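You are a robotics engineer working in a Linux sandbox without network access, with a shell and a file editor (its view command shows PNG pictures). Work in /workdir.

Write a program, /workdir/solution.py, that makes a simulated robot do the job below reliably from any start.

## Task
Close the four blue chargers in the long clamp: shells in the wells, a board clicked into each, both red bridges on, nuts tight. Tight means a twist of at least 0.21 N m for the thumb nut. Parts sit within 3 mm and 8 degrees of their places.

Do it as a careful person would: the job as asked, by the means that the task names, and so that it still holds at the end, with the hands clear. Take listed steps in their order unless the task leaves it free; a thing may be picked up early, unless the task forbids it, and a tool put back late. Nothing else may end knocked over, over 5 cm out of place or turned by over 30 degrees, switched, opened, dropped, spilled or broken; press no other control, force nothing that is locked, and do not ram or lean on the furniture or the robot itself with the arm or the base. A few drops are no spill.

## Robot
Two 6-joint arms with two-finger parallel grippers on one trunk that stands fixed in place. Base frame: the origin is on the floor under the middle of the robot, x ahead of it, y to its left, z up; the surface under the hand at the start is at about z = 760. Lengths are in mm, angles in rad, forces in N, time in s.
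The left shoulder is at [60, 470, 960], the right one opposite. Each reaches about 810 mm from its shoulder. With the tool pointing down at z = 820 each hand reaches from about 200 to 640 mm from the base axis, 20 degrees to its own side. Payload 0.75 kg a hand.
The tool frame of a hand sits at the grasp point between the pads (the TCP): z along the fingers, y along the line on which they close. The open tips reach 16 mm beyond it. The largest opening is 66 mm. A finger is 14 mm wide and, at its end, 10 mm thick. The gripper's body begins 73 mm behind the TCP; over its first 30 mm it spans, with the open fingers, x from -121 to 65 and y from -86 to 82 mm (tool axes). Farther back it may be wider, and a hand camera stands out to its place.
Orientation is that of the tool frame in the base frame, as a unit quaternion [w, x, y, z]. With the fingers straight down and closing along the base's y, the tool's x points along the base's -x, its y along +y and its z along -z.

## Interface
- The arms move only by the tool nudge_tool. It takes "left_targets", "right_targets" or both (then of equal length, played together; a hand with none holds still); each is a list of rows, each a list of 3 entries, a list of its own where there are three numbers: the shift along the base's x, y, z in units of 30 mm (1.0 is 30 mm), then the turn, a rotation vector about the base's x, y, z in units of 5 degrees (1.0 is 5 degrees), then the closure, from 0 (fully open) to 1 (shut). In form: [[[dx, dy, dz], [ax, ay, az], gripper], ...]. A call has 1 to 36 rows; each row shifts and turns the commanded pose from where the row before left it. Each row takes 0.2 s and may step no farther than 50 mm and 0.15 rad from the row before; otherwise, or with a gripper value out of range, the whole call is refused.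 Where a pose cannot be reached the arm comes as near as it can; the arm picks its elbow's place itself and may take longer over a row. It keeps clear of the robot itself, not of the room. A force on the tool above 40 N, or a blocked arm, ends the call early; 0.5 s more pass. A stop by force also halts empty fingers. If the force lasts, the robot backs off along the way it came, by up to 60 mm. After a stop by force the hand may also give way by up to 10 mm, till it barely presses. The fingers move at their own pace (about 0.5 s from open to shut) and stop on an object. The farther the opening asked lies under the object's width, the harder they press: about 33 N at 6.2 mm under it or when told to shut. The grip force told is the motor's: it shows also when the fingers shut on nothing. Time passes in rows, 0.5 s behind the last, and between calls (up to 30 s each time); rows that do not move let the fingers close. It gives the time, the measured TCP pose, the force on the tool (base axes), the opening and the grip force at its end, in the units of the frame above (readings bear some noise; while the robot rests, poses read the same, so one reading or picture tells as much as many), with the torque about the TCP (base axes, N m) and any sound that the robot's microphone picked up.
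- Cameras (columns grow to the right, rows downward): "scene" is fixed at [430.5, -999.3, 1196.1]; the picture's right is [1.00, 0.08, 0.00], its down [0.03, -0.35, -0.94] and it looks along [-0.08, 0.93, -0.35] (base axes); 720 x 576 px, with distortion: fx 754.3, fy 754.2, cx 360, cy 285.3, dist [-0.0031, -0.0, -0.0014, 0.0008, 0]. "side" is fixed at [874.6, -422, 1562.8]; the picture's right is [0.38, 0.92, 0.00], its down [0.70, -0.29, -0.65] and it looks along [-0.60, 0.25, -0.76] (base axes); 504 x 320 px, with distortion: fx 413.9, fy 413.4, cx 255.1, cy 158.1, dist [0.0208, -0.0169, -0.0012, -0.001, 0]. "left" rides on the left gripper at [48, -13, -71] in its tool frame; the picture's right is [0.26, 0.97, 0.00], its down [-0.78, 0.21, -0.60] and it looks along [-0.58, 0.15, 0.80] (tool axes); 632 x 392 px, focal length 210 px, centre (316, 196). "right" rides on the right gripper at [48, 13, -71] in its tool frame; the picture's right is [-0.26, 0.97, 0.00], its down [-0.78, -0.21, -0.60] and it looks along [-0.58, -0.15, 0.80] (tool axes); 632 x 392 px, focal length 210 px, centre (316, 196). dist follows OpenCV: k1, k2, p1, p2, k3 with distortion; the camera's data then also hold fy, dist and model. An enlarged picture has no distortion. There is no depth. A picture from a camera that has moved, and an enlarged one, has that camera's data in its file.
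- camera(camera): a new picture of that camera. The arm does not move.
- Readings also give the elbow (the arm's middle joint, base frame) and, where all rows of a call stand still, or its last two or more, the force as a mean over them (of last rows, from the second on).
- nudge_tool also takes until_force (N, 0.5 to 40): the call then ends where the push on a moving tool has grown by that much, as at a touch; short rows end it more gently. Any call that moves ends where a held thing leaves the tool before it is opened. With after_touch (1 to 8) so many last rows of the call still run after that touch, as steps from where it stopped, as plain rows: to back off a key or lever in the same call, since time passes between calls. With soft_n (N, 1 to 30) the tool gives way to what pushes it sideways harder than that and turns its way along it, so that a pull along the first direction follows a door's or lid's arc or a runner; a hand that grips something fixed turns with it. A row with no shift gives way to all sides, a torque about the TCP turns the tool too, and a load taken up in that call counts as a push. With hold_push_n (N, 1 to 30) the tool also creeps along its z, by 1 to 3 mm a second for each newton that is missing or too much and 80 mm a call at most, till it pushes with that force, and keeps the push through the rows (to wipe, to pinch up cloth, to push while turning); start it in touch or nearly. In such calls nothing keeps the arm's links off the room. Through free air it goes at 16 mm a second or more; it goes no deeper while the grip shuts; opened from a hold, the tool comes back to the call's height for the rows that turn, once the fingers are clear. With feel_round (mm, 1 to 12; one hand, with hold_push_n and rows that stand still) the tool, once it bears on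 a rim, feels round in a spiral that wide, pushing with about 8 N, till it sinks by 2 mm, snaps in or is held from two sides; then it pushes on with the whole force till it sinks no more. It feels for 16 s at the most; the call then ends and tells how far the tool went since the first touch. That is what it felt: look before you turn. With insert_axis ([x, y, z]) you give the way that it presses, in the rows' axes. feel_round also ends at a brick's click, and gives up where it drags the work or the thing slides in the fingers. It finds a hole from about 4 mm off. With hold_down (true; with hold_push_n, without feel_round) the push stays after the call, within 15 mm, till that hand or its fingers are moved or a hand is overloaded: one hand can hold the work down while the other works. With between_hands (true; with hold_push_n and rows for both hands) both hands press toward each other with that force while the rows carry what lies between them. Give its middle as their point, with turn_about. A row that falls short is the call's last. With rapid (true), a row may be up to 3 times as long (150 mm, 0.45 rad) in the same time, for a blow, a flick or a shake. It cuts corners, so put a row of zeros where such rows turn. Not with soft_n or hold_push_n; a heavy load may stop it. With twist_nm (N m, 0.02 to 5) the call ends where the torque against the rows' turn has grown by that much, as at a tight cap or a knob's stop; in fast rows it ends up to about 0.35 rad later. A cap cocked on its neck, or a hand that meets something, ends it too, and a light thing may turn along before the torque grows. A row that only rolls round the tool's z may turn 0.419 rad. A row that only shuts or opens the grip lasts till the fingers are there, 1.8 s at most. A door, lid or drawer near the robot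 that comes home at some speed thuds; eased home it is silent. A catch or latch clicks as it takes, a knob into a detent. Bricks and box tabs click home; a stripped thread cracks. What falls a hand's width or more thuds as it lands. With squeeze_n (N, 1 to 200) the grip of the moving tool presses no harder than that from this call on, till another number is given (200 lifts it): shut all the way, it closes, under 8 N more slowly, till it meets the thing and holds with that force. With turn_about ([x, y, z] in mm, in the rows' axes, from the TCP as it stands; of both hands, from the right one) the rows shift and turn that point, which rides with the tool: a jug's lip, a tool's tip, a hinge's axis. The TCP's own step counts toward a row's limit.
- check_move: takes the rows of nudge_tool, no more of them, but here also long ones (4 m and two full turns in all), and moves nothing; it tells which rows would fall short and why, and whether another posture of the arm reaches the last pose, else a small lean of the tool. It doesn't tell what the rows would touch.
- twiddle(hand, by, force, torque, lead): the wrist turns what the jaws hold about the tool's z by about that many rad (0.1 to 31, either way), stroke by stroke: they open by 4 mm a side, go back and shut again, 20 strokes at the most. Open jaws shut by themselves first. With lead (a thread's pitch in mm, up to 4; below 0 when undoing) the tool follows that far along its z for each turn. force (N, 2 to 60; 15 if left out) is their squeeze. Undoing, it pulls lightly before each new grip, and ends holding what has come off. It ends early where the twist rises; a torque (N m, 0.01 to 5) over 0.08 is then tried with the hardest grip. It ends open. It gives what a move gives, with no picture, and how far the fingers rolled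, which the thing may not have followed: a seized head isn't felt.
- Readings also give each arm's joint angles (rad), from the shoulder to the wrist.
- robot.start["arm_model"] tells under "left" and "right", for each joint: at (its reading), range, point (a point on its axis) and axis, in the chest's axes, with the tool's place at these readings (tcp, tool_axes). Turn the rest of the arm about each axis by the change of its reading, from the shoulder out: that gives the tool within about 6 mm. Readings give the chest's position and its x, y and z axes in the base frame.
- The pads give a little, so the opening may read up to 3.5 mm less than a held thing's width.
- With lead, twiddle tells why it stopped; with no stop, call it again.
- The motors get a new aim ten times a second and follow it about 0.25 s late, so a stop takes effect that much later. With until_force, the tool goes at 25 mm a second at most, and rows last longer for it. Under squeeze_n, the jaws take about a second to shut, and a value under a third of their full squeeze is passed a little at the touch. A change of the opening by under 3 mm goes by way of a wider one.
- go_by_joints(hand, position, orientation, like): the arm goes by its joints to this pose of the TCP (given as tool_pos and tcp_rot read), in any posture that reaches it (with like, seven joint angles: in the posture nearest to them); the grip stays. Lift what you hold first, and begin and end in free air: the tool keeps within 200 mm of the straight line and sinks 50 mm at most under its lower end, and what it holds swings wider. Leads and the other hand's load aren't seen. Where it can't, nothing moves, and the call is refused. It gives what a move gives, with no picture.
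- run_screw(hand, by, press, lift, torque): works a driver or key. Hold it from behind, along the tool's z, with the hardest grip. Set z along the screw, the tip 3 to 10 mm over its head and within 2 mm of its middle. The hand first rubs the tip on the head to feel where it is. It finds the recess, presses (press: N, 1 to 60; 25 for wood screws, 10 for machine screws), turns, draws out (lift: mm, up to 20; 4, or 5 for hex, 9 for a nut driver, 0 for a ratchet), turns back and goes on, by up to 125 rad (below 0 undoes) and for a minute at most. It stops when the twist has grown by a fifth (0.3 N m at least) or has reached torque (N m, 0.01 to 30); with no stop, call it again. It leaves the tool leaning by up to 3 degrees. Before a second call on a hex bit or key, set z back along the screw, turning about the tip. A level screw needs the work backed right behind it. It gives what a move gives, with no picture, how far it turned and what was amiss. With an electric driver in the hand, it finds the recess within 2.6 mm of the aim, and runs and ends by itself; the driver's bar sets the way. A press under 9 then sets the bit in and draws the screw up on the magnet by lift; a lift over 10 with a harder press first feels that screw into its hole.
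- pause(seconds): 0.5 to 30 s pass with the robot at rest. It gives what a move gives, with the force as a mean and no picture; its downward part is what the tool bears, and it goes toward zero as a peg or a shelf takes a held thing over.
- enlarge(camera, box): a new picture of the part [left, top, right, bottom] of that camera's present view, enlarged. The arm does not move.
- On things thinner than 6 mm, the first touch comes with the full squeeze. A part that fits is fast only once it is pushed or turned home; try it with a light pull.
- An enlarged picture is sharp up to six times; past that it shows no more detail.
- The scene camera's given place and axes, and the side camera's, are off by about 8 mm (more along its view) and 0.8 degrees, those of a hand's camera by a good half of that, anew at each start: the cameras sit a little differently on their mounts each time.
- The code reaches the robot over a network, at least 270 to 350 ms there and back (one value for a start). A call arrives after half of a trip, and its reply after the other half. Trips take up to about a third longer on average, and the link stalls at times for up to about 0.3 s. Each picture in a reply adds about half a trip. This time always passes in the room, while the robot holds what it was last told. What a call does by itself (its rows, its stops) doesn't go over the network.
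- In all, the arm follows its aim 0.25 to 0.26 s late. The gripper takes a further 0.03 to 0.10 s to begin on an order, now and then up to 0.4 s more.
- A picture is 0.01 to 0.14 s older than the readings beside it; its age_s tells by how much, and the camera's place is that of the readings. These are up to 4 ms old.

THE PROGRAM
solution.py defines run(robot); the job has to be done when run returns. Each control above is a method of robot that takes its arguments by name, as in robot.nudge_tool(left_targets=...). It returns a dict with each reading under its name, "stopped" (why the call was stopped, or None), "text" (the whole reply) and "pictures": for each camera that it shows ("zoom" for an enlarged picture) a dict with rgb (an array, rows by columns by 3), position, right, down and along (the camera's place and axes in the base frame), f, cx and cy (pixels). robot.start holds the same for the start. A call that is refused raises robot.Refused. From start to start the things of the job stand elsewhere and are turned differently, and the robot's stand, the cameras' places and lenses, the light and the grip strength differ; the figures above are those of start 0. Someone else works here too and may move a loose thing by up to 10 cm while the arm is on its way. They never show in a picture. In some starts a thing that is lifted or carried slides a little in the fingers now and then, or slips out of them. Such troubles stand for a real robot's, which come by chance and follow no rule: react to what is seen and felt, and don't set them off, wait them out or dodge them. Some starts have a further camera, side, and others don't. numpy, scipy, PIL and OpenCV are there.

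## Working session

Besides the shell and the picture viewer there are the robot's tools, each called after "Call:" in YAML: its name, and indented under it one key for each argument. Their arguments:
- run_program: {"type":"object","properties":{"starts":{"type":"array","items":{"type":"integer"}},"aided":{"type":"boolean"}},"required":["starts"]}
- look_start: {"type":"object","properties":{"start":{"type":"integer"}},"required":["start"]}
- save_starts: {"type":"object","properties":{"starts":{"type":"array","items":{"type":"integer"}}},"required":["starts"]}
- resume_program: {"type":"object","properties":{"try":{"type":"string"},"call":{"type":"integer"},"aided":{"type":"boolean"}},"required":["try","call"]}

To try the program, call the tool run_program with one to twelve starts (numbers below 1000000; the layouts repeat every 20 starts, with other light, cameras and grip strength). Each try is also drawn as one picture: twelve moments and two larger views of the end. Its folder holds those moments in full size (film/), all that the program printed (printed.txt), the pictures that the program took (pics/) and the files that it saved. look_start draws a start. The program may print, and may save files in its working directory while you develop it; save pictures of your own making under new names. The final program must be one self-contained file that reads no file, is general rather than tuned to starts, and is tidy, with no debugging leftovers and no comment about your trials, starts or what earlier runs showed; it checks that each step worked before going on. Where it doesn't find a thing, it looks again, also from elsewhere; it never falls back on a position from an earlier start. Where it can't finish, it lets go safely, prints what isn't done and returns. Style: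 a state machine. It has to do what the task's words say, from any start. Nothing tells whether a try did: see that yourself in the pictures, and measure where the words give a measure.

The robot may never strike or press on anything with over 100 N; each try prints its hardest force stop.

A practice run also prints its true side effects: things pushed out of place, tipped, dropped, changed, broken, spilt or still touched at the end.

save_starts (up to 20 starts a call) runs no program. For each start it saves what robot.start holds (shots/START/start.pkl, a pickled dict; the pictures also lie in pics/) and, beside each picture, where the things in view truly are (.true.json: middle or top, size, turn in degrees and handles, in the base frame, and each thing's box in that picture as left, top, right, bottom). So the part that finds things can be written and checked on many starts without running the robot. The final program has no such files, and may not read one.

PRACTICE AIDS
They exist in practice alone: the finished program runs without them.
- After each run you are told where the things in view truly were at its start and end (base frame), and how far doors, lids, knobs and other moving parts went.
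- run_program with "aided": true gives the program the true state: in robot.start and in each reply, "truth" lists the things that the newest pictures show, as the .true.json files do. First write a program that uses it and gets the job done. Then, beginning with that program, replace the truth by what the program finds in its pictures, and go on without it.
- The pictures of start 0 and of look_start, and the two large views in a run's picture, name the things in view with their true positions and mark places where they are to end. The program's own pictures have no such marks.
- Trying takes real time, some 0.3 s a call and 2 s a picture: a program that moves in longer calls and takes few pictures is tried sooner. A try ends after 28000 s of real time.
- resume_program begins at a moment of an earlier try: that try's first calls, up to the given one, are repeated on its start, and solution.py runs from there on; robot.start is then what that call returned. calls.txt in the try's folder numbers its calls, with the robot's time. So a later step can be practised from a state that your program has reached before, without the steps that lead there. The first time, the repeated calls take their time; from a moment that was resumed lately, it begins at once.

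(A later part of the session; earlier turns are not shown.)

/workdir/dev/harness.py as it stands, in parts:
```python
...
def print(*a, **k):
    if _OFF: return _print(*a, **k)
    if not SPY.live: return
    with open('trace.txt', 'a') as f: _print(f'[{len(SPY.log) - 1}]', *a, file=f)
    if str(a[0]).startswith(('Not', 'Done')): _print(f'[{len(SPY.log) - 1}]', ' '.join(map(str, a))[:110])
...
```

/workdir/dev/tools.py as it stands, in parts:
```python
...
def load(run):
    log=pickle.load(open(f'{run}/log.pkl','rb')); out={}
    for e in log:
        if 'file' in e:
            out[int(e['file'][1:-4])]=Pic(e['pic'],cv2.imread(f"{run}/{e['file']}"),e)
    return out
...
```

Call:
run_program:
  starts: [1111,1120,1121,1122,1124,1126,1128,1131,1132,1134,1136,1138]
  aided: false

```text
start 1111: the program ran to its end; ended at 2183 s after 1262 calls; force stops 0; side effects: none; picture: runs/045_start1111/film.png
truly, at the start (base frame, mm): blue shell middle [422.0, 130.0, 793.0], turned -90.0 degrees; blue shell middle [422.0, 70.0, 793.0], turned -90.0 degrees; blue shell middle [422.0, 10.0, 793.0], turned -90.0 degrees; blue shell middle [422.0, -50.0, 793.0], turned -90.0 degrees; red bridge middle [289.0, 123.0, 767.0], turned -107.0 degrees; red bridge middle [286.0, -135.0, 767.0], turned 69.0 degrees; tested board middle [368.0, 130.0, 791.0], turned -90.0 degrees; tested board middle [368.0, 70.0, 791.0], turned -90.0 degrees; tested board middle [368.0, 10.0, 791.0], turned -90.0 degrees; tested board middle [368.0, -50.0, 791.0], turned -90.0 degrees; thumb nut middle [480.0, -164.0, 768.0], turned -150.0 degrees; thumb nut middle [295.0, -336.0, 768.0], turned -141.0 degrees; grey kit tray middle [395.0, 40.0, 774.0], turned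 -90.0 degrees; test button middle [544.0, 122.0, 787.0], slid to -0.0 (shut 0.0, open 3.0); tester power button middle [544.0, 75.0, 787.0], slid to -0.0 (shut 0.0, open 3.0); usb test plug middle [503.0, 25.0, 764.0], turned -90.0 degrees
truly, at the end (base frame, mm): blue shell middle [410.0, -381.0, 792.0], turned -91.0 degrees; blue shell middle [410.0, -310.0, 792.0], turned -90.0 degrees; blue shell middle [410.0, -250.0, 792.0], turned -90.0 degrees; blue shell middle [411.0, -177.0, 792.0], turned -91.0 degrees; red bridge middle [411.0, -345.0, 831.0], turned -91.0 degrees; red bridge middle [411.0, -214.0, 831.0], turned 90.0 degrees; tested board middle [410.0, -381.0, 804.0], turned -90.0 degrees; tested board middle [410.0, -310.0, 804.0], turned -90.0 degrees; tested board middle [411.0, -177.0, 804.0], turned -89.0 degrees; tested board middle [410.0, -250.0, 804.0], turned -89.0 degrees; thumb nut middle [410.0, -345.0, 847.0], turned 120.0 degrees; thumb nut middle [410.0, -215.0, 847.0], turned 71.0 degrees; screw tub middle [490.0, 500.0, 888.0], turned -90.0 degrees; grey kit tray middle [395.0, 40.0, 774.0], turned -90.0 degrees; test button middle [544.0, 122.0, 787.0], slid to -0.0 (shut 0.0, open 3.0); sponge middle [630.0, 500.0, 866.0]
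truly, parts that move: test button slides from 0 (shut) to 3 (open) mm: -0 at the start, -0 to -0 on the way, -0 at the end; tester power button slides from 0 (shut) to 3 (open) mm: -0 at the start, -0 to -0 on the way, -0 at the end
Trouble: the shell stopped 8 mm over its seat.
Trouble: the fingers sank too far down the shell.
Trouble: the shell stopped 8 mm over its seat.
Trouble: the shell stopped 9 mm over its seat.
Trouble: the fingers sank too far down the board.
Trouble: the board stopped 36 mm over its seat.
Trouble: the board stopped 37 mm over its seat.
Trouble: the board stopped 37 mm over its seat.
Trouble: the board stopped 36 mm over its seat.
Trouble: the board stopped 37 mm over its seat.
Trouble: the board stopped 37 mm over its seat.
Trouble: the board stopped 37 mm over its seat.
A board popped under the load; the nut was slackened and the board pressed home again.
A board popped under the load; the nut was slackened and the board pressed home again.
A board popped under the load; the nut was slackened and the board pressed home again.
Done: the four chargers are closed in the clamp and both nuts are tight.

start 1120: the program ran to its end; ended at 1432 s after 798 calls; force stops 0; side effects: none; picture: runs/045_start1120/film.png
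truly, at the start (base frame, mm): blue shell middle [457.0, 19.0, 793.0], turned -87.0 degrees; blue shell middle [460.0, -41.0, 793.0], turned -87.0 degrees; blue shell middle [463.0, -101.0, 793.0], turned -87.0 degrees; blue shell middle [466.0, -160.0, 793.0], turned -87.0 degrees; red bridge middle [536.0, -129.0, 767.0], turned -73.0 degrees; red bridge middle [313.0, 7.0, 767.0], turned 101.0 degrees; tested board middle [403.0, 17.0, 791.0], turned -87.0 degrees; tested board middle [406.0, -43.0, 791.0], turned -87.0 degrees; tested board middle [409.0, -103.0, 791.0], turned -87.0 degrees; tested board middle [412.0, -163.0, 791.0], turned -87.0 degrees; thumb nut middle [383.0, -379.0, 768.0], turned -62.0 degrees; thumb nut middle [390.0, -282.0, 768.0], turned 133.0 degrees; grey kit tray middle [434.0, -72.0, 774.0], turned -87.0 degrees; test button middle [594.0, 22.0, 787.0], slid to -0.0 (shut 0.0, open 3.0); tester power button middle [594.0, -25.0, 787.0], slid to -0.0 (shut 0.0, open 3.0); usb test plug middle [553.0, -75.0, 764.0], turned -90.0 degrees
truly, at the end (base frame, mm): blue shell middle [461.0, -482.0, 792.0], turned -90.0 degrees; blue shell middle [460.0, -410.0, 792.0], turned -91.0 degrees; blue shell middle [461.0, -350.0, 792.0], turned -90.0 degrees; blue shell middle [461.0, -277.0, 792.0], turned -90.0 degrees; red bridge middle [461.0, -445.0, 831.0], turned -90.0 degrees; red bridge middle [461.0, -315.0, 831.0], turned 91.0 degrees; tested board middle [461.0, -482.0, 804.0], turned -91.0 degrees; tested board middle [460.0, -410.0, 804.0], turned -91.0 degrees; tested board middle [461.0, -350.0, 804.0], turned -89.0 degrees; tested board middle [461.0, -277.0, 804.0], turned -89.0 degrees; thumb nut middle [460.0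, -445.0, 847.0], turned 36.0 degrees; thumb nut middle [460.0, -315.0, 847.0], turned -94.0 degrees; screw tub middle [540.0, 400.0, 888.0], turned -90.0 degrees; rubber stamp middle [540.0, 550.0, 889.0], turned -90.0 degrees; sponge middle [680.0, 400.0, 866.0]; ink pad middle [604.0, 560.0, 857.0], turned -90.0 degrees
truly, parts that move: test button slides from 0 (shut) to 3 (open) mm: -0 at the start, -0 to -0 on the way, -0 at the end; tester power button slides from 0 (shut) to 3 (open) mm: -0 at the start, -0 to -0 on the way, -0 at the end
Trouble: the board stopped 33 mm over its seat.
Trouble: the fingers sank too far down the board.
A board popped under the load; the nut was slackened and the board pressed home again.
Done: the four chargers are closed in the clamp and both nuts are tight.

start 1121: the program ran to its end; ended at 2404 s after 1305 calls; force stops 0; side effects: none; picture: runs/045_start1121/film.png
truly, at the start (base frame, mm): blue shell middle [383.0, 200.0, 793.0], turned -98.0 degrees; blue shell middle [375.0, 141.0, 793.0], turned -98.0 degrees; blue shell middle [366.0, 81.0, 793.0], turned -98.0 degrees; blue shell middle [357.0, 22.0, 793.0], turned -98.0 degrees; red bridge middle [243.0, 211.0, 767.0], turned 94.0 degrees; red bridge middle [325.0, -285.0, 767.0], turned -99.0 degrees; tested board middle [330.0, 208.0, 791.0], turned -98.0 degrees; tested board middle [321.0, 149.0, 791.0], turned -98.0 degrees; tested board middle [313.0, 89.0, 791.0], turned -98.0 degrees; tested board middle [304.0, 30.0, 791.0], turned -98.0 degrees; thumb nut middle [235.0, -54.0, 768.0], turned -98.0 degrees; thumb nut middle [260.0, -115.0, 768.0], turned 85.0 degrees; grey kit tray middle [344.0, 115.0, 774.0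], turned -98.0 degrees; test button middle [544.0, 172.0, 787.0], slid to -0.0 (shut 0.0, open 3.0); tester power button middle [544.0, 125.0, 787.0], slid to -0.0 (shut 0.0, open 3.0); usb test plug middle [503.0, 75.0, 764.0], turned -90.0 degrees
truly, at the end (base frame, mm): blue shell middle [410.0, -333.0, 792.0], turned -90.0 degrees; blue shell middle [411.0, -257.0, 792.0], turned -91.0 degrees; blue shell middle [410.0, -201.0, 792.0], turned -90.0 degrees; blue shell middle [411.0, -128.0, 792.0], turned -91.0 degrees; red bridge middle [411.0, -295.0, 831.0], turned 90.0 degrees; red bridge middle [411.0, -165.0, 831.0], turned -90.0 degrees; tested board middle [410.0, -333.0, 804.0], turned -91.0 degrees; tested board middle [411.0, -257.0, 804.0], turned -88.0 degrees; tested board middle [410.0, -201.0, 804.0], turned -90.0 degrees; tested board middle [411.0, -128.0, 804.0], turned -90.0 degrees; thumb nut middle [410.0, -165.0, 847.0], turned 115.0 degrees; thumb nut middle [410.0, -295.0, 847.0], turned -67.0 degrees; grey kit tray middle [346.0, 116.0, 774.0], turned -97.0 degrees; screw tub middle [490.0, 550.0, 888.0], turned -90.0 degrees; tester power button middle [544.0, 125.0, 787.0], slid to -0.0 (shut 0.0, open 3.0); charger tester middle [595.0, 200.0, 810.0], turned -90.0 degrees
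truly, parts that move: test button slides from 0 (shut) to 3 (open) mm: -0 at the start, -0 to -0 on the way, -0 at the end; tester power button slides from 0 (shut) to 3 (open) mm: -0 at the start, -0 to -0 on the way, -0 at the end
Trouble: the shell stopped 14 mm over its seat.
Trouble: the board stopped 17 mm over its seat.
A board popped under the load; the nut was slackened and the board pressed home again.
A board popped under the load; the nut was slackened and the board pressed home again.
A board popped under the load; the nut was slackened and the board pressed home again.
A board popped under the load; the nut was slackened and the board pressed home again.
A board popped under the load; the nut was slackened and the board pressed home again.
Done: the four chargers are closed in the clamp and both nuts are tight.

start 1122: the program ran to its end; ended at 2044 s after 1142 calls; force stops 0; side effects: none; picture: runs/045_start1122/film.png
truly, at the start (base frame, mm): blue shell middle [487.0, 192.0, 793.0], turned -96.0 degrees; blue shell middle [480.0, 133.0, 793.0], turned -96.0 degrees; blue shell middle [474.0, 73.0, 793.0], turned -96.0 degrees; blue shell middle [468.0, 13.0, 793.0], turned -96.0 degrees; red bridge middle [324.0, 134.0, 767.0], turned -116.0 degrees; red bridge middle [337.0, -71.0, 767.0], turned 100.0 degrees; tested board middle [433.0, 198.0, 791.0], turned -96.0 degrees; tested board middle [427.0, 138.0, 791.0], turned -96.0 degrees; tested board middle [420.0, 79.0, 791.0], turned -96.0 degrees; tested board middle [414.0, 19.0, 791.0], turned -96.0 degrees; thumb nut middle [377.0, -202.0, 768.0], turned -53.0 degrees; thumb nut middle [511.0, -71.0, 768.0], turned 13.0 degrees; grey kit tray middle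 [450.0, 106.0, 774.0], turned -96.0 degrees; test button middle [594.0, 172.0, 787.0], slid to -0.0 (shut 0.0, open 3.0); tester power button middle [594.0, 125.0, 787.0], slid to -0.0 (shut 0.0, open 3.0); usb test plug middle [553.0, 75.0, 764.0], turned -90.0 degrees
truly, at the end (base frame, mm): blue shell middle [461.0, -129.0, 792.0], turned -90.0 degrees; blue shell middle [460.0, -331.0, 792.0], turned -90.0 degrees; blue shell middle [460.0, -259.0, 792.0], turned -91.0 degrees; blue shell middle [460.0, -201.0, 792.0], turned -89.0 degrees; red bridge middle [461.0, -295.0, 831.0], turned -91.0 degrees; red bridge middle [461.0, -164.0, 831.0], turned 90.0 degrees; tested board middle [460.0, -331.0, 804.0], turned -91.0 degrees; tested board middle [460.0, -259.0, 804.0], turned -91.0 degrees; tested board middle [460.0, -201.0, 804.0], turned -89.0 degrees; tested board middle [461.0, -129.0, 804.0], turned -93.0 degrees; thumb nut middle [460.0, -165.0, 847.0], turned 166.0 degrees; thumb nut middle [460.0, -295.0, 847.0], turned -138.0 degrees; screw tub middle [540.0, 550.0, 888.0], turned -90.0 degrees; grey kit tray middle [454.0, 106.0, 774.0], turned -94.0 degrees; test button middle [594.0, 172.0, 787.0], slid to -0.0 (shut 0.0, open 3.0)
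truly, parts that move: test button slides from 0 (shut) to 3 (open) mm: -0 at the start, -0 to -0 on the way, -0 at the end; tester power button slides from 0 (shut) to 3 (open) mm: -0 at the start, -0 to -0 on the way, -0 at the end
Trouble: the shell stopped 9 mm over its seat.
Trouble: the board stopped 36 mm over its seat.
Trouble: the board stopped 17 mm over its seat.
Trouble: the board stopped 18 mm over its seat.
Trouble: the board stopped 15 mm over its seat.
Trouble: the board stopped 18 mm over its seat.
A board popped under the load; the nut was slackened and the board pressed home again.
Done: the four chargers are closed in the clamp and both nuts are tight.

start 1124: the program ran to its end; ended at 2058 s after 1143 calls; force stops 0; side effects: none; picture: runs/045_start1124/film.png
truly, at the start (base frame, mm): blue shell middle [472.0, 130.0, 793.0], turned -90.0 degrees; blue shell middle [472.0, 70.0, 793.0], turned -90.0 degrees; blue shell middle [472.0, 10.0, 793.0], turned -90.0 degrees; blue shell middle [472.0, -50.0, 793.0], turned -90.0 degrees; red bridge middle [317.0, 66.0, 767.0], turned -81.0 degrees; red bridge middle [349.0, -181.0, 767.0], turned -98.0 degrees; tested board middle [418.0, 130.0, 791.0], turned -90.0 degrees; tested board middle [418.0, 70.0, 791.0], turned -90.0 degrees; tested board middle [418.0, 10.0, 791.0], turned -90.0 degrees; tested board middle [418.0, -50.0, 791.0], turned -90.0 degrees; thumb nut middle [563.0, -124.0, 768.0], turned -166.0 degrees; thumb nut middle [375.0, -412.0, 768.0], turned 173.0 degrees; grey kit tray middle [445.0, 40.0, 774.0], turned -90.0 degrees; test button middle [594.0, 122.0, 787.0], slid to -0.0 (shut 0.0, open 3.0); tester power button middle [594.0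, 75.0, 787.0], slid to -0.0 (shut 0.0, open 3.0); usb test plug middle [553.0, 25.0, 764.0], turned -90.0 degrees
truly, at the end (base frame, mm): blue shell middle [460.0, -383.0, 792.0], turned -89.0 degrees; blue shell middle [461.0, -309.0, 792.0], turned -91.0 degrees; blue shell middle [460.0, -252.0, 792.0], turned -91.0 degrees; blue shell middle [461.0, -179.0, 792.0], turned -90.0 degrees; red bridge middle [461.0, -345.0, 831.0], turned -90.0 degrees; red bridge middle [461.0, -215.0, 831.0], turned -90.0 degrees; tested board middle [460.0, -383.0, 804.0], turned -85.0 degrees; tested board middle [461.0, -309.0, 804.0], turned -90.0 degrees; tested board middle [460.0, -252.0, 804.0], turned -91.0 degrees; tested board middle [461.0, -179.0, 804.0], turned -91.0 degrees; thumb nut middle [460.0, -345.0, 847.0], turned 97.0 degrees; thumb nut middle [460.0, -215.0, 847.0], turned 15.0 degrees; screw tub middle [540.0, 500.0, 888.0], turned -90.0 degrees; grey kit tray middle [444.0, 39.0, 774.0], turned -90.0 degrees
truly, parts that move: test button slides from 0 (shut) to 3 (open) mm: -0 at the start, -0 to -0 on the way, -0 at the end; tester power button slides from 0 (shut) to 3 (open) mm: -0 at the start, -0 to -0 on the way, -0 at the end
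Trouble: the right arm was stopped: stopped in row 11 (right hand): the held thing left the tool; the commanded pose is now the measured one.
Trouble: the nut has slipped out of the fingers.
A board popped under the load; the nut was slackened and the board pressed home again.
A board popped under the load; the nut was slackened and the board pressed home again.
A board popped under the load; the nut was slackened and the board pressed home again.
Done: the four chargers are closed in the clamp and both nuts are tight.

start 1126: the program ran to its end; ended at 1207 s after 698 calls; force stops 0; side effects: bridge on the floor; picture: runs/045_start1126/film.png
truly, at the start (base frame, mm): blue shell middle [532.0, 70.0, 793.0], turned -95.0 degrees; blue shell middle [527.0, 11.0, 793.0], turned -95.0 degrees; blue shell middle [522.0, -49.0, 793.0], turned -95.0 degrees; blue shell middle [517.0, -109.0, 793.0], turned -95.0 degrees; red bridge middle [391.0, 133.0, 767.0], turned 86.0 degrees; red bridge middle [372.0, -27.0, 767.0], turned -87.0 degrees; tested board middle [478.0, 75.0, 791.0], turned -95.0 degrees; tested board middle [473.0, 15.0, 791.0], turned -95.0 degrees; tested board middle [468.0, -45.0, 791.0], turned -95.0 degrees; tested board middle [463.0, -105.0, 791.0], turned -95.0 degrees; thumb nut middle [432.0, -288.0, 768.0], turned -21.0 degrees; thumb nut middle [371.0, -297.0, 768.0], turned -163.0 degrees; rubber stamp middle [590.0, 600.0, 889.0], turned -90.0 degrees; lot card middle [585.0, 740.0, 851.0], turned -87.0 degrees; ink pad middle [654.0, 610.0, 857.0], turned -90.0 degrees; screw tub middle [590.0, 450.0, 888.0], turned -90.0 degrees
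truly, at the end (base frame, mm): blue shell middle [511.0, -432.0, 792.0], turned -90.0 degrees; blue shell middle [510.0, -358.0, 792.0], turned -89.0 degrees; blue shell middle [509.0, -301.0, 792.0], turned -90.0 degrees; blue shell middle [511.0, -229.0, 792.0], turned -90.0 degrees; red bridge middle [641.0, -36.0, 11.0], turned 27.0 degrees; red bridge middle [510.0, -265.0, 832.0], turned -90.0 degrees; tested board middle [511.0, -432.0, 804.0], turned -89.0 degrees; tested board middle [510.0, -358.0, 804.0], turned -89.0 degrees; tested board middle [509.0, -301.0, 804.0], turned -90.0 degrees; tested board middle [511.0, -229.0, 804.0], turned -90.0 degrees; thumb nut middle [432.0, -288.0, 768.0], turned -21.0 degrees; thumb nut middle [371.0, -297.0, 768.0], turned -163.0 degrees; screw tub middle [590.0, 450.0, 888.0], turned -90.0 degrees
truly, parts that move: tester power button slides from 0 (shut) to 3 (open) mm: -0 at the start, -0 to -0 on the way, -0 at the end; test button slides from 0 (shut) to 3 (open) mm: -0 at the start, -0 to -0 on the way, -0 at the end
Trouble: the board stopped 36 mm over its seat.
Trouble: the board stopped 35 mm over its seat.
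Trouble: the board stopped 36 mm over its seat.
Trouble: the board stopped 35 mm over its seat.
Trouble: the board stopped 35 mm over its seat.
Trouble: the bridge is not seen in its seat.
Trouble: no bridge was found within reach.
Trouble: no bridge was found within reach.
Not done: 1 x bridge.
Not done: 2 x nut.

start 1128: the program ran to its end; ended at 1443 s after 777 calls; force stops 0; side effects: none; picture: runs/045_start1128/film.png
truly, at the start (base frame, mm): blue shell middle [365.0, 71.0, 793.0], turned -102.0 degrees; blue shell middle [352.0, 13.0, 793.0], turned -102.0 degrees; blue shell middle [340.0, -46.0, 793.0], turned -102.0 degrees; blue shell middle [328.0, -105.0, 793.0], turned -102.0 degrees; red bridge middle [365.0, 189.0, 767.0], turned -24.0 degrees; red bridge middle [501.0, -126.0, 767.0], turned 83.0 degrees; tested board middle [312.0, 82.0, 791.0], turned -102.0 degrees; tested board middle [300.0, 24.0, 791.0], turned -102.0 degrees; tested board middle [287.0, -35.0, 791.0], turned -102.0 degrees; tested board middle [275.0, -94.0, 791.0], turned -102.0 degrees; thumb nut middle [293.0, -226.0, 768.0], turned 105.0 degrees; thumb nut middle [322.0, -391.0, 768.0], turned 15.0 degrees; grey kit tray middle [320.0, -11.0, 774.0], turned -102.0 degrees; usb test plug middle [503.0, 25.0, 764.0], turned -90.0 degrees; tester power button middle [544.0, 75.0, 787.0], slid to -0.0 (shut 0.0, open 3.0); test button middle [544.0, 122.0, 787.0], slid to -0.0 (shut 0.0, open 3.0)
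truly, at the end (base frame, mm): blue shell middle [410.0, -382.0, 792.0], turned -90.0 degrees; blue shell middle [410.0, -310.0, 792.0], turned -91.0 degrees; blue shell middle [410.0, -250.0, 792.0], turned -90.0 degrees; blue shell middle [410.0, -178.0, 792.0], turned -91.0 degrees; red bridge middle [410.0, -345.0, 831.0], turned -90.0 degrees; red bridge middle [410.0, -216.0, 831.0], turned 90.0 degrees; tested board middle [410.0, -382.0, 804.0], turned -90.0 degrees; tested board middle [410.0, -310.0, 804.0], turned -90.0 degrees; tested board middle [410.0, -250.0, 804.0], turned -90.0 degrees; tested board middle [410.0, -178.0, 804.0], turned -88.0 degrees; thumb nut middle [410.0, -215.0, 847.0], turned -44.0 degrees; thumb nut middle [410.0, -345.0, 847.0], turned -138.0 degrees; screw tub middle [490.0, 500.0, 888.0], turned -90.0 degrees; test button middle [544.0, 122.0, 787.0], slid to -0.0 (shut 0.0, open 3.0); grey kit tray middle [320.0, -11.0, 774.0], turned -102.0 degrees
truly, parts that move: tester power button slides from 0 (shut) to 3 (open) mm: -0 at the start, -0 to -0 on the way, -0 at the end; test button slides from 0 (shut) to 3 (open) mm: -0 at the start, -0 to -0 on the way, -0 at the end
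Trouble: the board stopped 34 mm over its seat.
Trouble: the board stopped 33 mm over its seat.
Trouble: the board stopped 34 mm over its seat.
Done: the four chargers are closed in the clamp and both nuts are tight.

start 1131: the program ran to its end; ended at 2424 s after 1425 calls; force stops 0; side effects: none; picture: runs/045_start1131/film.png
truly, at the start (base frame, mm): blue shell middle [422.0, 130.0, 793.0], turned -90.0 degrees; blue shell middle [422.0, 70.0, 793.0], turned -90.0 degrees; blue shell middle [422.0, 10.0, 793.0], turned -90.0 degrees; blue shell middle [422.0, -50.0, 793.0], turned -90.0 degrees; red bridge middle [289.0, 123.0, 767.0], turned -107.0 degrees; red bridge middle [286.0, -135.0, 767.0], turned 69.0 degrees; tested board middle [368.0, 130.0, 791.0], turned -90.0 degrees; tested board middle [368.0, 70.0, 791.0], turned -90.0 degrees; tested board middle [368.0, 10.0, 791.0], turned -90.0 degrees; tested board middle [368.0, -50.0, 791.0], turned -90.0 degrees; thumb nut middle [480.0, -165.0, 768.0], turned -150.0 degrees; thumb nut middle [295.0, -336.0, 768.0], turned -141.0 degrees; grey kit tray middle [395.0, 40.0, 774.0], turned -90.0 degrees; usb test plug middle [503.0, 25.0, 764.0], turned -90.0 degrees; fitted charger board middle [567.0, -64.0, 770.0], turned -105.0 degrees; charger middle [578.0, -67.0, 770.0], turned -105.0 degrees
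truly, at the end (base frame, mm): blue shell middle [410.0, -382.0, 792.0], turned -91.0 degrees; blue shell middle [411.0, -307.0, 792.0], turned -90.0 degrees; blue shell middle [410.0, -251.0, 792.0], turned -91.0 degrees; blue shell middle [411.0, -178.0, 792.0], turned -90.0 degrees; red bridge middle [411.0, -345.0, 831.0], turned -90.0 degrees; red bridge middle [411.0, -215.0, 831.0], turned 90.0 degrees; tested board middle [410.0, -382.0, 804.0], turned -89.0 degrees; tested board middle [411.0, -307.0, 804.0], turned -88.0 degrees; tested board middle [410.0, -251.0, 804.0], turned -90.0 degrees; tested board middle [411.0, -178.0, 804.0], turned -90.0 degrees; thumb nut middle [410.0, -345.0, 847.0], turned 136.0 degrees; thumb nut middle [410.0, -215.0, 847.0], turned 86.0 degrees; screw tub middle [490.0, 500.0, 888.0], turned -90.0 degrees; grey kit tray middle [396.0, 40.0, 774.0], turned -89.0 degrees; test button middle [544.0, 122.0, 787.0], slid to -0.0 (shut 0.0, open 3.0)
truly, parts that move: tester power button slides from 0 (shut) to 3 (open) mm: -0 at the start, -0 to -0 on the way, -0 at the end; test button slides from 0 (shut) to 3 (open) mm: -0 at the start, -0 to -0 on the way, -0 at the end
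Trouble: the shell stopped 8 mm over its seat.
Trouble: the board stopped 39 mm over its seat.
A board popped under the load; the nut was slackened and the board pressed home again.
A board popped under the load; the nut was slackened and the board pressed home again.
A board popped under the load; the nut was slackened and the board pressed home again.
A board popped under the load; the nut was slackened and the board pressed home again.
A board popped under the load; the nut was slackened and the board pressed home again.
A board popped under the load; the nut was slackened and the board pressed home again.
A board popped under the load; the nut was slackened and the board pressed home again.
A board popped under the load; the nut was slackened and the board pressed home again.
Done: the four chargers are closed in the clamp and both nuts are tight.

start 1132: the program ran to its end; ended at 1809 s after 1068 calls; force stops 0; side effects: none; picture: runs/045_start1132/film.png
truly, at the start (base frame, mm): blue shell middle [472.0, 80.0, 793.0], turned -90.0 degrees; blue shell middle [472.0, 20.0, 793.0], turned -90.0 degrees; blue shell middle [472.0, -40.0, 793.0], turned -90.0 degrees; blue shell middle [472.0, -100.0, 793.0], turned -90.0 degrees; red bridge middle [331.0, -9.0, 767.0], turned 129.0 degrees; red bridge middle [340.0, -194.0, 767.0], turned 157.0 degrees; tested board middle [418.0, 80.0, 791.0], turned -90.0 degrees; tested board middle [418.0, 20.0, 791.0], turned -90.0 degrees; tested board middle [418.0, -40.0, 791.0], turned -90.0 degrees; tested board middle [418.0, -100.0, 791.0], turned -90.0 degrees; thumb nut middle [302.0, -388.0, 768.0], turned 41.0 degrees; thumb nut middle [364.0, -403.0, 768.0], turned -41.0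 degrees; grey kit tray middle [445.0, -10.0, 774.0], turned -90.0 degrees; fitted charger board middle [641.0, -216.0, 770.0], turned -50.0 degrees; charger middle [650.0, -208.0, 770.0], turned -50.0 degrees; fitted charger board middle [617.0, -114.0, 770.0], turned -105.0 degrees
truly, at the end (base frame, mm): blue shell middle [459.0, -432.0, 792.0], turned -90.0 degrees; blue shell middle [461.0, -359.0, 792.0], turned -90.0 degrees; blue shell middle [460.0, -302.0, 792.0], turned -90.0 degrees; blue shell middle [460.0, -230.0, 792.0], turned -89.0 degrees; red bridge middle [461.0, -265.0, 831.0], turned 90.0 degrees; red bridge middle [461.0, -394.0, 831.0], turned 90.0 degrees; tested board middle [459.0, -432.0, 804.0], turned -89.0 degrees; tested board middle [461.0, -359.0, 804.0], turned -92.0 degrees; tested board middle [460.0, -302.0, 804.0], turned -93.0 degrees; tested board middle [460.0, -230.0, 804.0], turned -88.0 degrees; thumb nut middle [460.0, -395.0, 847.0], turned -129.0 degrees; thumb nut middle [460.0, -265.0, 847.0], turned 154.0 degrees
truly, parts that move: tester power button slides from 0 (shut) to 3 (open) mm: -0 at the start, -0 to -0 on the way, -0 at the end; test button slides from 0 (shut) to 3 (open) mm: -0 at the start, -0 to -0 on the way, -0 at the end
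Trouble: the board stopped 33 mm over its seat.
Trouble: the board stopped 33 mm over its seat.
Trouble: the fingers sank too far down the board.
Trouble: the board stopped 15 mm over its seat.
Trouble: the board stopped 15 mm over its seat.
Trouble: the board stopped 15 mm over its seat.
Trouble: the board stopped 15 mm over its seat.
Trouble: the board stopped 16 mm over its seat.
Trouble: the board stopped 15 mm over its seat.
Trouble: the board stopped 19 mm over its seat.
Trouble: the board stopped 15 mm over its seat.
Trouble: the board stopped 16 mm over its seat.
Trouble: the board stopped 15 mm over its seat.
Trouble: the board stopped 15 mm over its seat.
Trouble: the board stopped 15 mm over its seat.
Trouble: the board stopped 17 mm over its seat.
Trouble: the board stopped 15 mm over its seat.
Trouble: the board stopped 18 mm over its seat.
Done: the four chargers are closed in the clamp and both nuts are tight.

start 1134: the program ran to its end; ended at 2126 s after 1157 calls; force stops 0; side effects: none; picture: runs/045_start1134/film.png
truly, at the start (base frame, mm): blue shell middle [440.0, 134.0, 793.0], turned -90.0 degrees; blue shell middle [441.0, 74.0, 793.0], turned -90.0 degrees; blue shell middle [441.0, 14.0, 793.0], turned -90.0 degrees; blue shell middle [441.0, -46.0, 793.0], turned -90.0 degrees; red bridge middle [349.0, 261.0, 767.0], turned 179.0 degrees; red bridge middle [297.0, -271.0, 767.0], turned 179.0 degrees; tested board middle [386.0, 133.0, 791.0], turned -89.0 degrees; tested board middle [387.0, 73.0, 791.0], turned -89.0 degrees; tested board middle [387.0, 13.0, 791.0], turned -89.0 degrees; tested board middle [387.0, -47.0, 791.0], turned -89.0 degrees; thumb nut middle [405.0, -115.0, 771.0], turned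 -126.0 degrees; thumb nut middle [311.0, -329.0, 768.0], turned -151.0 degrees; grey kit tray middle [414.0, 43.0, 774.0], turned -90.0 degrees; test button middle [544.0, 122.0, 787.0], slid to -0.0 (shut 0.0, open 3.0); tester power button middle [544.0, 75.0, 787.0], slid to -0.0 (shut 0.0, open 3.0); fitted charger board middle [591.0, -166.0, 770.0], turned -50.0 degrees
truly, at the end (base frame, mm): blue shell middle [409.0, -382.0, 792.0], turned -91.0 degrees; blue shell middle [411.0, -308.0, 792.0], turned -91.0 degrees; blue shell middle [410.0, -253.0, 792.0], turned -90.0 degrees; blue shell middle [411.0, -179.0, 792.0], turned -90.0 degrees; red bridge middle [411.0, -345.0, 831.0], turned 90.0 degrees; red bridge middle [411.0, -214.0, 831.0], turned 89.0 degrees; tested board middle [409.0, -382.0, 804.0], turned -89.0 degrees; tested board middle [411.0, -308.0, 804.0], turned -90.0 degrees; tested board middle [410.0, -253.0, 804.0], turned -89.0 degrees; tested board middle [411.0, -179.0, 804.0], turned -91.0 degrees; thumb nut middle [410.0, -345.0, 847.0], turned -112.0 degrees; thumb nut middle [410.0, -215.0, 847.0], turned 65.0 degrees; screw tub middle [490.0, 500.0, 888.0], turned -90.0 degrees; grey kit tray middle [417.0, 42.0, 774.0], turned -89.0 degrees; test button middle [544.0, 122.0, 787.0], slid to -0.0 (shut 0.0, open 3.0); sponge middle [630.0, 500.0, 866.0]
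truly, parts that move: test button slides from 0 (shut) to 3 (open) mm: -0 at the start, -0 to -0 on the way, -0 at the end; tester power button slides from 0 (shut) to 3 (open) mm: -0 at the start, -0 to -0 on the way, -0 at the end
Trouble: the shell stopped 15 mm over its seat.
Trouble: the shell stopped 8 mm over its seat.
Trouble: the shell stopped 16 mm over its seat.
Trouble: the shell stopped 15 mm over its seat.
Trouble: the board stopped 35 mm over its seat.
Trouble: the board stopped 14 mm over its seat.
A board popped under the load; the nut was slackened and the board pressed home again.
A board popped under the load; the nut was slackened and the board pressed home again.
Trouble: the nut lies askew in the fingers.
Done: the four chargers are closed in the clamp and both nuts are tight.

start 1136: the program ran to its end; ended at 2768 s after 1538 calls; force stops 0; side effects: none; picture: runs/045_start1136/film.png
truly, at the start (base frame, mm): blue shell middle [436.0, 102.0, 793.0], turned -92.0 degrees; blue shell middle [434.0, 42.0, 793.0], turned -92.0 degrees; blue shell middle [432.0, -18.0, 793.0], turned -92.0 degrees; blue shell middle [430.0, -78.0, 793.0], turned -92.0 degrees; red bridge middle [283.0, -53.0, 767.0], turned -136.0 degrees; red bridge middle [322.0, -158.0, 767.0], turned -165.0 degrees; tested board middle [382.0, 104.0, 791.0], turned -92.0 degrees; tested board middle [380.0, 44.0, 791.0], turned -92.0 degrees; tested board middle [378.0, -16.0, 791.0], turned -92.0 degrees; tested board middle [376.0, -76.0, 791.0], turned -92.0 degrees; thumb nut middle [270.0, -230.0, 768.0], turned -104.0 degrees; thumb nut middle [460.0, -271.0, 768.0], turned 122.0 degrees; grey kit tray middle [406.0, 13.0, 774.0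], turned -92.0 degrees; test button middle [544.0, 72.0, 787.0], slid to -0.0 (shut 0.0, open 3.0); tester power button middle [544.0, 25.0, 787.0], slid to -0.0 (shut 0.0, open 3.0); usb test plug middle [503.0, -25.0, 764.0], turned -90.0 degrees
truly, at the end (base frame, mm): blue shell middle [411.0, -433.0, 792.0], turned -91.0 degrees; blue shell middle [411.0, -358.0, 792.0], turned -90.0 degrees; blue shell middle [411.0, -299.0, 792.0], turned -89.0 degrees; blue shell middle [411.0, -227.0, 792.0], turned -90.0 degrees; red bridge middle [410.0, -395.0, 831.0], turned -91.0 degrees; red bridge middle [411.0, -265.0, 831.0], turned -90.0 degrees; tested board middle [411.0, -433.0, 804.0], turned -93.0 degrees; tested board middle [411.0, -358.0, 804.0], turned -90.0 degrees; tested board middle [411.0, -299.0, 804.0], turned -85.0 degrees; tested board middle [411.0, -227.0, 804.0], turned -89.0 degrees; thumb nut middle [410.0, -265.0, 847.0], turned 108.0 degrees; thumb nut middle [410.0, -395.0, 847.0], turned 37.0 degrees; screw tub middle [490.0, 450.0, 888.0], turned -90.0 degrees; sponge middle [630.0, 450.0, 866.0]; grey kit tray middle [405.0, 14.0, 774.0], turned -93.0 degrees
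truly, parts that move: test button slides from 0 (shut) to 3 (open) mm: -0 at the start, -0 to -0 on the way, -0 at the end; tester power button slides from 0 (shut) to 3 (open) mm: -0 at the start, -0 to -0 on the way, -0 at the end; flux remover bottle trigger turns from 0 (shut) to 20 (open) degrees: -0 at the start, -0 to -0 on the way, -0 at the end
Trouble: the shell is not where it was.
Trouble: the shell is not where it was.
Trouble: the shell is not where it was.
Trouble: the board stopped 34 mm over its seat.
Trouble: the board is not where it was.
Trouble: the board is not where it was.
Trouble: the bridge is not where it was.
Trouble: the bridge is not where it was.
A board popped under the load; the nut was slackened and the board pressed home again.
A board popped under the load; the nut was slackened and the board pressed home again.
A board popped under the load; the nut was slackened and the board pressed home again.
A board popped under the load; the nut was slackened and the board pressed home again.
A board popped under the load; the nut was slackened and the board pressed home again.
A board popped under the load; the nut was slackened and the board pressed home again.
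A board popped under the load; the nut was slackened and the board pressed home again.
A board popped under the load; the nut was slackened and the board pressed home again.
A board popped under the load; the nut was slackened and the board pressed home again.
Done: the four chargers are closed in the clamp and both nuts are tight.

start 1138: the program ran to its end; ended at 3078 s after 1768 calls; force stops 0; side effects: none; picture: runs/045_start1138/film.png
truly, at the start (base frame, mm): blue shell middle [417.0, 150.0, 793.0], turned -87.0 degrees; blue shell middle [420.0, 91.0, 793.0], turned -87.0 degrees; blue shell middle [423.0, 31.0, 793.0], turned -87.0 degrees; blue shell middle [426.0, -29.0, 793.0], turned -87.0 degrees; red bridge middle [272.0, 100.0, 767.0], turned 116.0 degrees; red bridge middle [258.0, -128.0, 767.0], turned -111.0 degrees; tested board middle [363.0, 148.0, 791.0], turned -87.0 degrees; tested board middle [366.0, 88.0, 791.0], turned -87.0 degrees; tested board middle [369.0, 28.0, 791.0], turned -87.0 degrees; tested board middle [372.0, -32.0, 791.0], turned -87.0 degrees; thumb nut middle [320.0, -158.0, 768.0], turned 15.0 degrees; thumb nut middle [260.0, -329.0, 768.0], turned -71.0 degrees; fitted charger board middle [591.0, -166.0, 770.0], turned -50.0 degrees; charger middle [600.0, -158.0, 770.0], turned -50.0 degrees; fitted charger board middle [567.0, -64.0, 770.0], turned -105.0 degrees; grey kit tray middle [394.0, 59.0, 774.0], turned -87.0 degrees
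truly, at the end (base frame, mm): blue shell middle [411.0, -178.0, 792.0], turned -90.0 degrees; blue shell middle [410.0, -382.0, 792.0], turned -88.0 degrees; blue shell middle [411.0, -309.0, 792.0], turned -90.0 degrees; blue shell middle [410.0, -251.0, 792.0], turned -90.0 degrees; red bridge middle [411.0, -345.0, 831.0], turned 89.0 degrees; red bridge middle [411.0, -215.0, 831.0], turned 90.0 degrees; tested board middle [410.0, -382.0, 804.0], turned -91.0 degrees; tested board middle [411.0, -309.0, 804.0], turned -92.0 degrees; tested board middle [410.0, -251.0, 804.0], turned -88.0 degrees; tested board middle [411.0, -178.0, 804.0], turned -90.0 degrees; thumb nut middle [410.0, -345.0, 847.0], turned -141.0 degrees; thumb nut middle [410.0, -215.0, 847.0], turned 153.0 degrees; screw tub middle [490.0, 500.0, 888.0], turned -90.0 degrees; grey kit tray middle [393.0, 59.0, 774.0], turned -86.0 degrees; test button middle [544.0, 122.0, 787.0], slid to -0.0 (shut 0.0, open 3.0); sponge middle [630.0, 500.0, 866.0]
truly, parts that move: tester power button slides from 0 (shut) to 3 (open) mm: -0 at the start, -0 to -0 on the way, -0 at the end; test button slides from 0 (shut) to 3 (open) mm: -0 at the start, -0 to -0 on the way, -0 at the end
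Trouble: the shell stopped 8 mm over its seat.
Trouble: the board stopped 15 mm over its seat.
A board popped under the load; the nut was slackened and the board pressed home again.
A board popped under the load; the nut was slackened and the board pressed home again.
A board popped under the load; the nut was slackened and the board pressed home again.
A board popped under the load; the nut was slackened and the board pressed home again.
A board popped under the load; the nut was slackened and the board pressed home again.
A board popped under the load; the nut was slackened and the board pressed home again.
A board popped under the load; the nut was slackened and the board pressed home again.
A board popped under the load; the nut was slackened and the board pressed home again.
A board popped under the load; the nut was slackened and the board pressed home again.
A board popped under the load; the nut was slackened and the board pressed home again.
A board popped under the load; the nut was slackened and the board pressed home again.
A board popped under the load; the nut was slackened and the board pressed home again.
A board popped under the load; the nut was slackened and the board pressed home again.
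Done: the four chargers are closed in the clamp and both nuts are tight.
```

```bash
cd /workdir; D=runs/045_start1126; tail -135 $D/calls.txt | head -75 | awk '{printf "%s:%s:%s ",$1,$2,substr($4,1,3)}'; echo; python3 - <<'EOF'
import glob,json,cv2,numpy as np
D='/workdir/runs/045_start1126'
fs=sorted(glob.glob(D+'/pics/*.png'))
for f in fs[-42:-14]:
    j=json.load(open(f[:-4]+'.json')); print(f[-13:],np.round(j.get('position',0)),end='; ')
print(j.keys())
EOF
```

```text
564:952.9:nud 565:954.5:nud 566:956.0:nud 567:957.5:nud 568:959.1:nud 569:961.0:nud 570:962.5:nud 571:964.0:nud 572:965.4:nud 573:966.9:nud 574:968.4:nud 575:969.9:nud 576:971.4:nud 577:972.9:nud 578:974.4:nud 579:976.0:nud 580:977.5:nud 581:979.2:nud 582:979.6:cam 583:985.5:nud 584:985.8:cam 585:987.5:nud 586:989.0:nud 587:990.5:nud 588:992.0:nud 589:993.5:nud 590:994.9:nud 591:996.6:nud 592:998.4:nud 593:999.9:nud 594:1001.4:nud 595:1008.0:nud 596:1008.5:cam 597:1010.6:nud 598:1012.0:nud 599:1013.5:nud 600:1015.1:nud 601:1016.8:nud 602:1018.3:nud 603:1019.8:nud 604:1021.3:nud 605:1022.9:nud 606:1024.4:nud 607:1026.0:nud 608:1027.5:nud 609:1029.0:nud 610:1030.5:nud 611:1032.0:nud 612:1033.5:nud 613:1035.0:nud 614:1036.7:nud 615:1038.3:nud 616:1039.8:nud 617:1041.3:nud 618:1041.7:cam 619:1051.4:nud 620:1056.7:nud 621:1057.1:cam 622:1058.6:nud 623:1060.2:nud 624:1061.6:nud 625:1063.1:nud 626:1064.7:nud 627:1066.2:nud 628:1067.7:nud 629:1069.2:nud 630:1070.7:nud 631:1072.2:nud 632:1073.9:nud 633:1075.5:nud 634:1077.0:nud 635:1082.7:nud 636:1083.1:cam 637:1085.3:nud 638:1086.8:nud 
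352_right.png [ 520. -263.  972.]; 392_right.png [ 522. -250.  937.]; 395_right.png [490.  26. 939.]; 410_right.png [ 522. -345.  984.]; 448_right.png [ 525. -310.  935.]; /451_left.png [500.  57. 925.]; /466_left.png [493.  -3. 945.]; /489_left.png [493.  -3. 930.]; 492_right.png [490.  26. 920.]; 504_right.png [ 524. -419.  984.]; 518_right.png [ 524. -414.  974.]; 535_right.png [ 524. -415.  976.]; 548_right.png [ 525. -416.  976.]; 571_right.png [ 524. -418.  977.]; 593_right.png [ 525. -416.  976.]; 637_right.png [ 525. -382.  936.]; 639_right.png [389.  12. 890.]; 651_right.png [ 521. -224.  968.]; 674_right.png [ 523. -222.  941.]; /677_left.png [412.  71. 879.]; /693_left.png [328.  21. 882.]; /708_left.png [330.  20. 880.]; /710_left.png [329.  20. 910.]; /712_left.png [329.  45. 931.]; /717_left.png [ 347.   91. 1094.]; /719_left.png [ 408.  218. 1093.]; /721_left.png [ 246.  304. 1155.]; /723_left.png [ 437.  284. 1140.]; dict_keys(['position', 'right', 'down', 'along', 'f', 'cx', 'cy', 'age_s'])
```

View /workdir/runs/045_start1126/film.png

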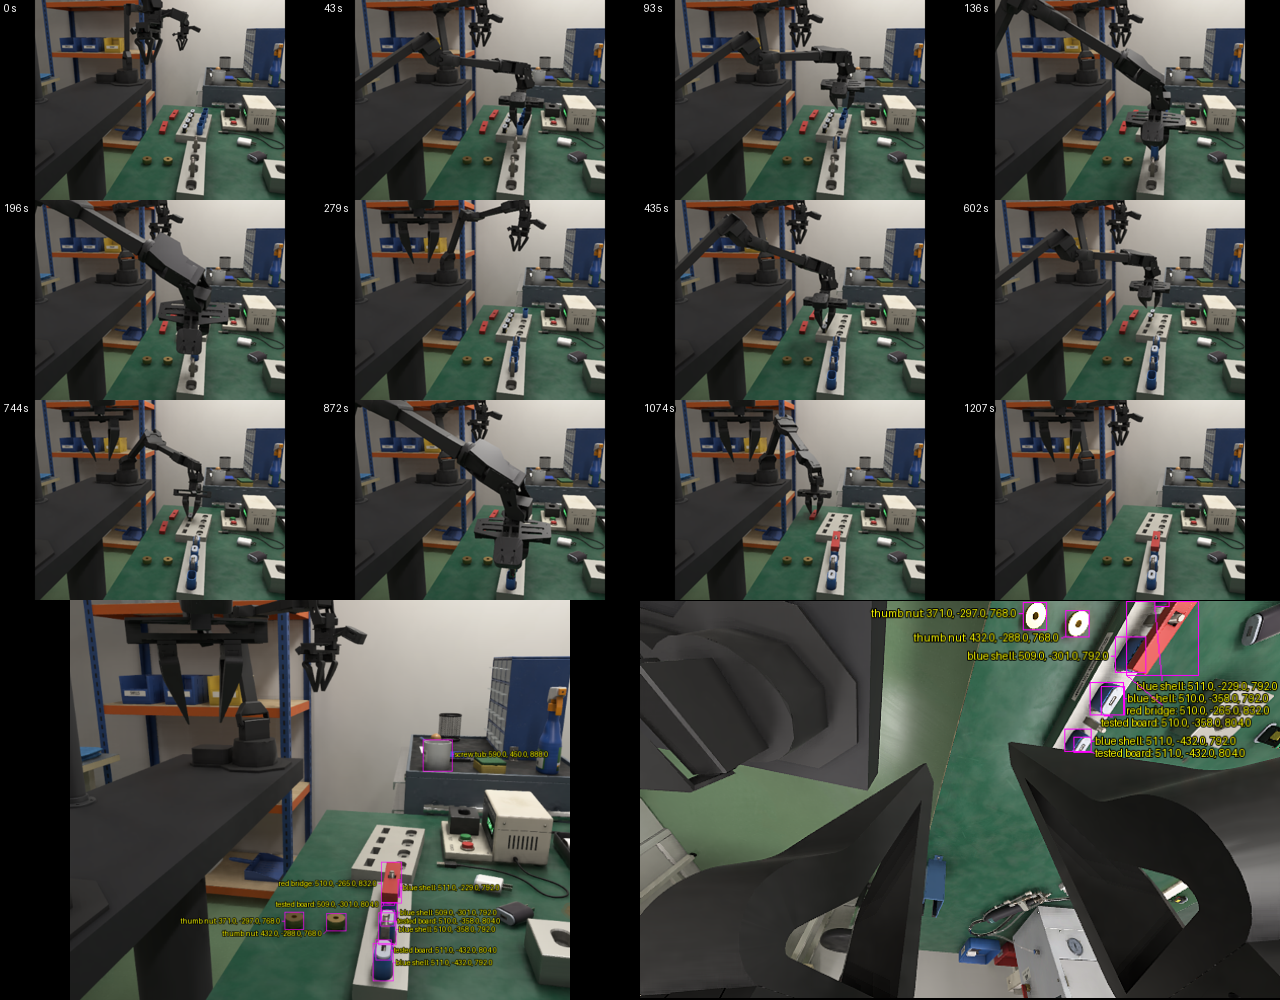

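```bash
cd /workdir; cp solution.py old/final_045.py; cp -r src old/src_045; ls; ls runs/045_start1126/pics | tail -30; wc -l src/*
```

```text
__pycache__
dev
old
pics
runs
shots
solution.py
src
start0
tmp
723_left.json
723_left.png
727_right.json
727_right.png
729_right.json
729_right.png
731_right.json
731_right.png
733_right.json
733_right.png
735_right.json
735_right.png
737_right.json
737_right.png
739_right.json
739_right.png
741_right.json
741_right.png
743_right.json
743_right.png
745_right.json
745_right.png
748_left.json
748_left.png
750_left.json
750_left.png
753_left.json
753_left.png
755_left.json
755_left.png
   94 src/10_geometry.py
  237 src/20_arm.py
  203 src/30_pictures.py
  153 src/40_shapes.py
  139 src/50_hand.py
   40 src/60_survey.py
  231 src/70_bench.py
  138 src/80_plans.py
  439 src/90_job.py
 1674 total
```

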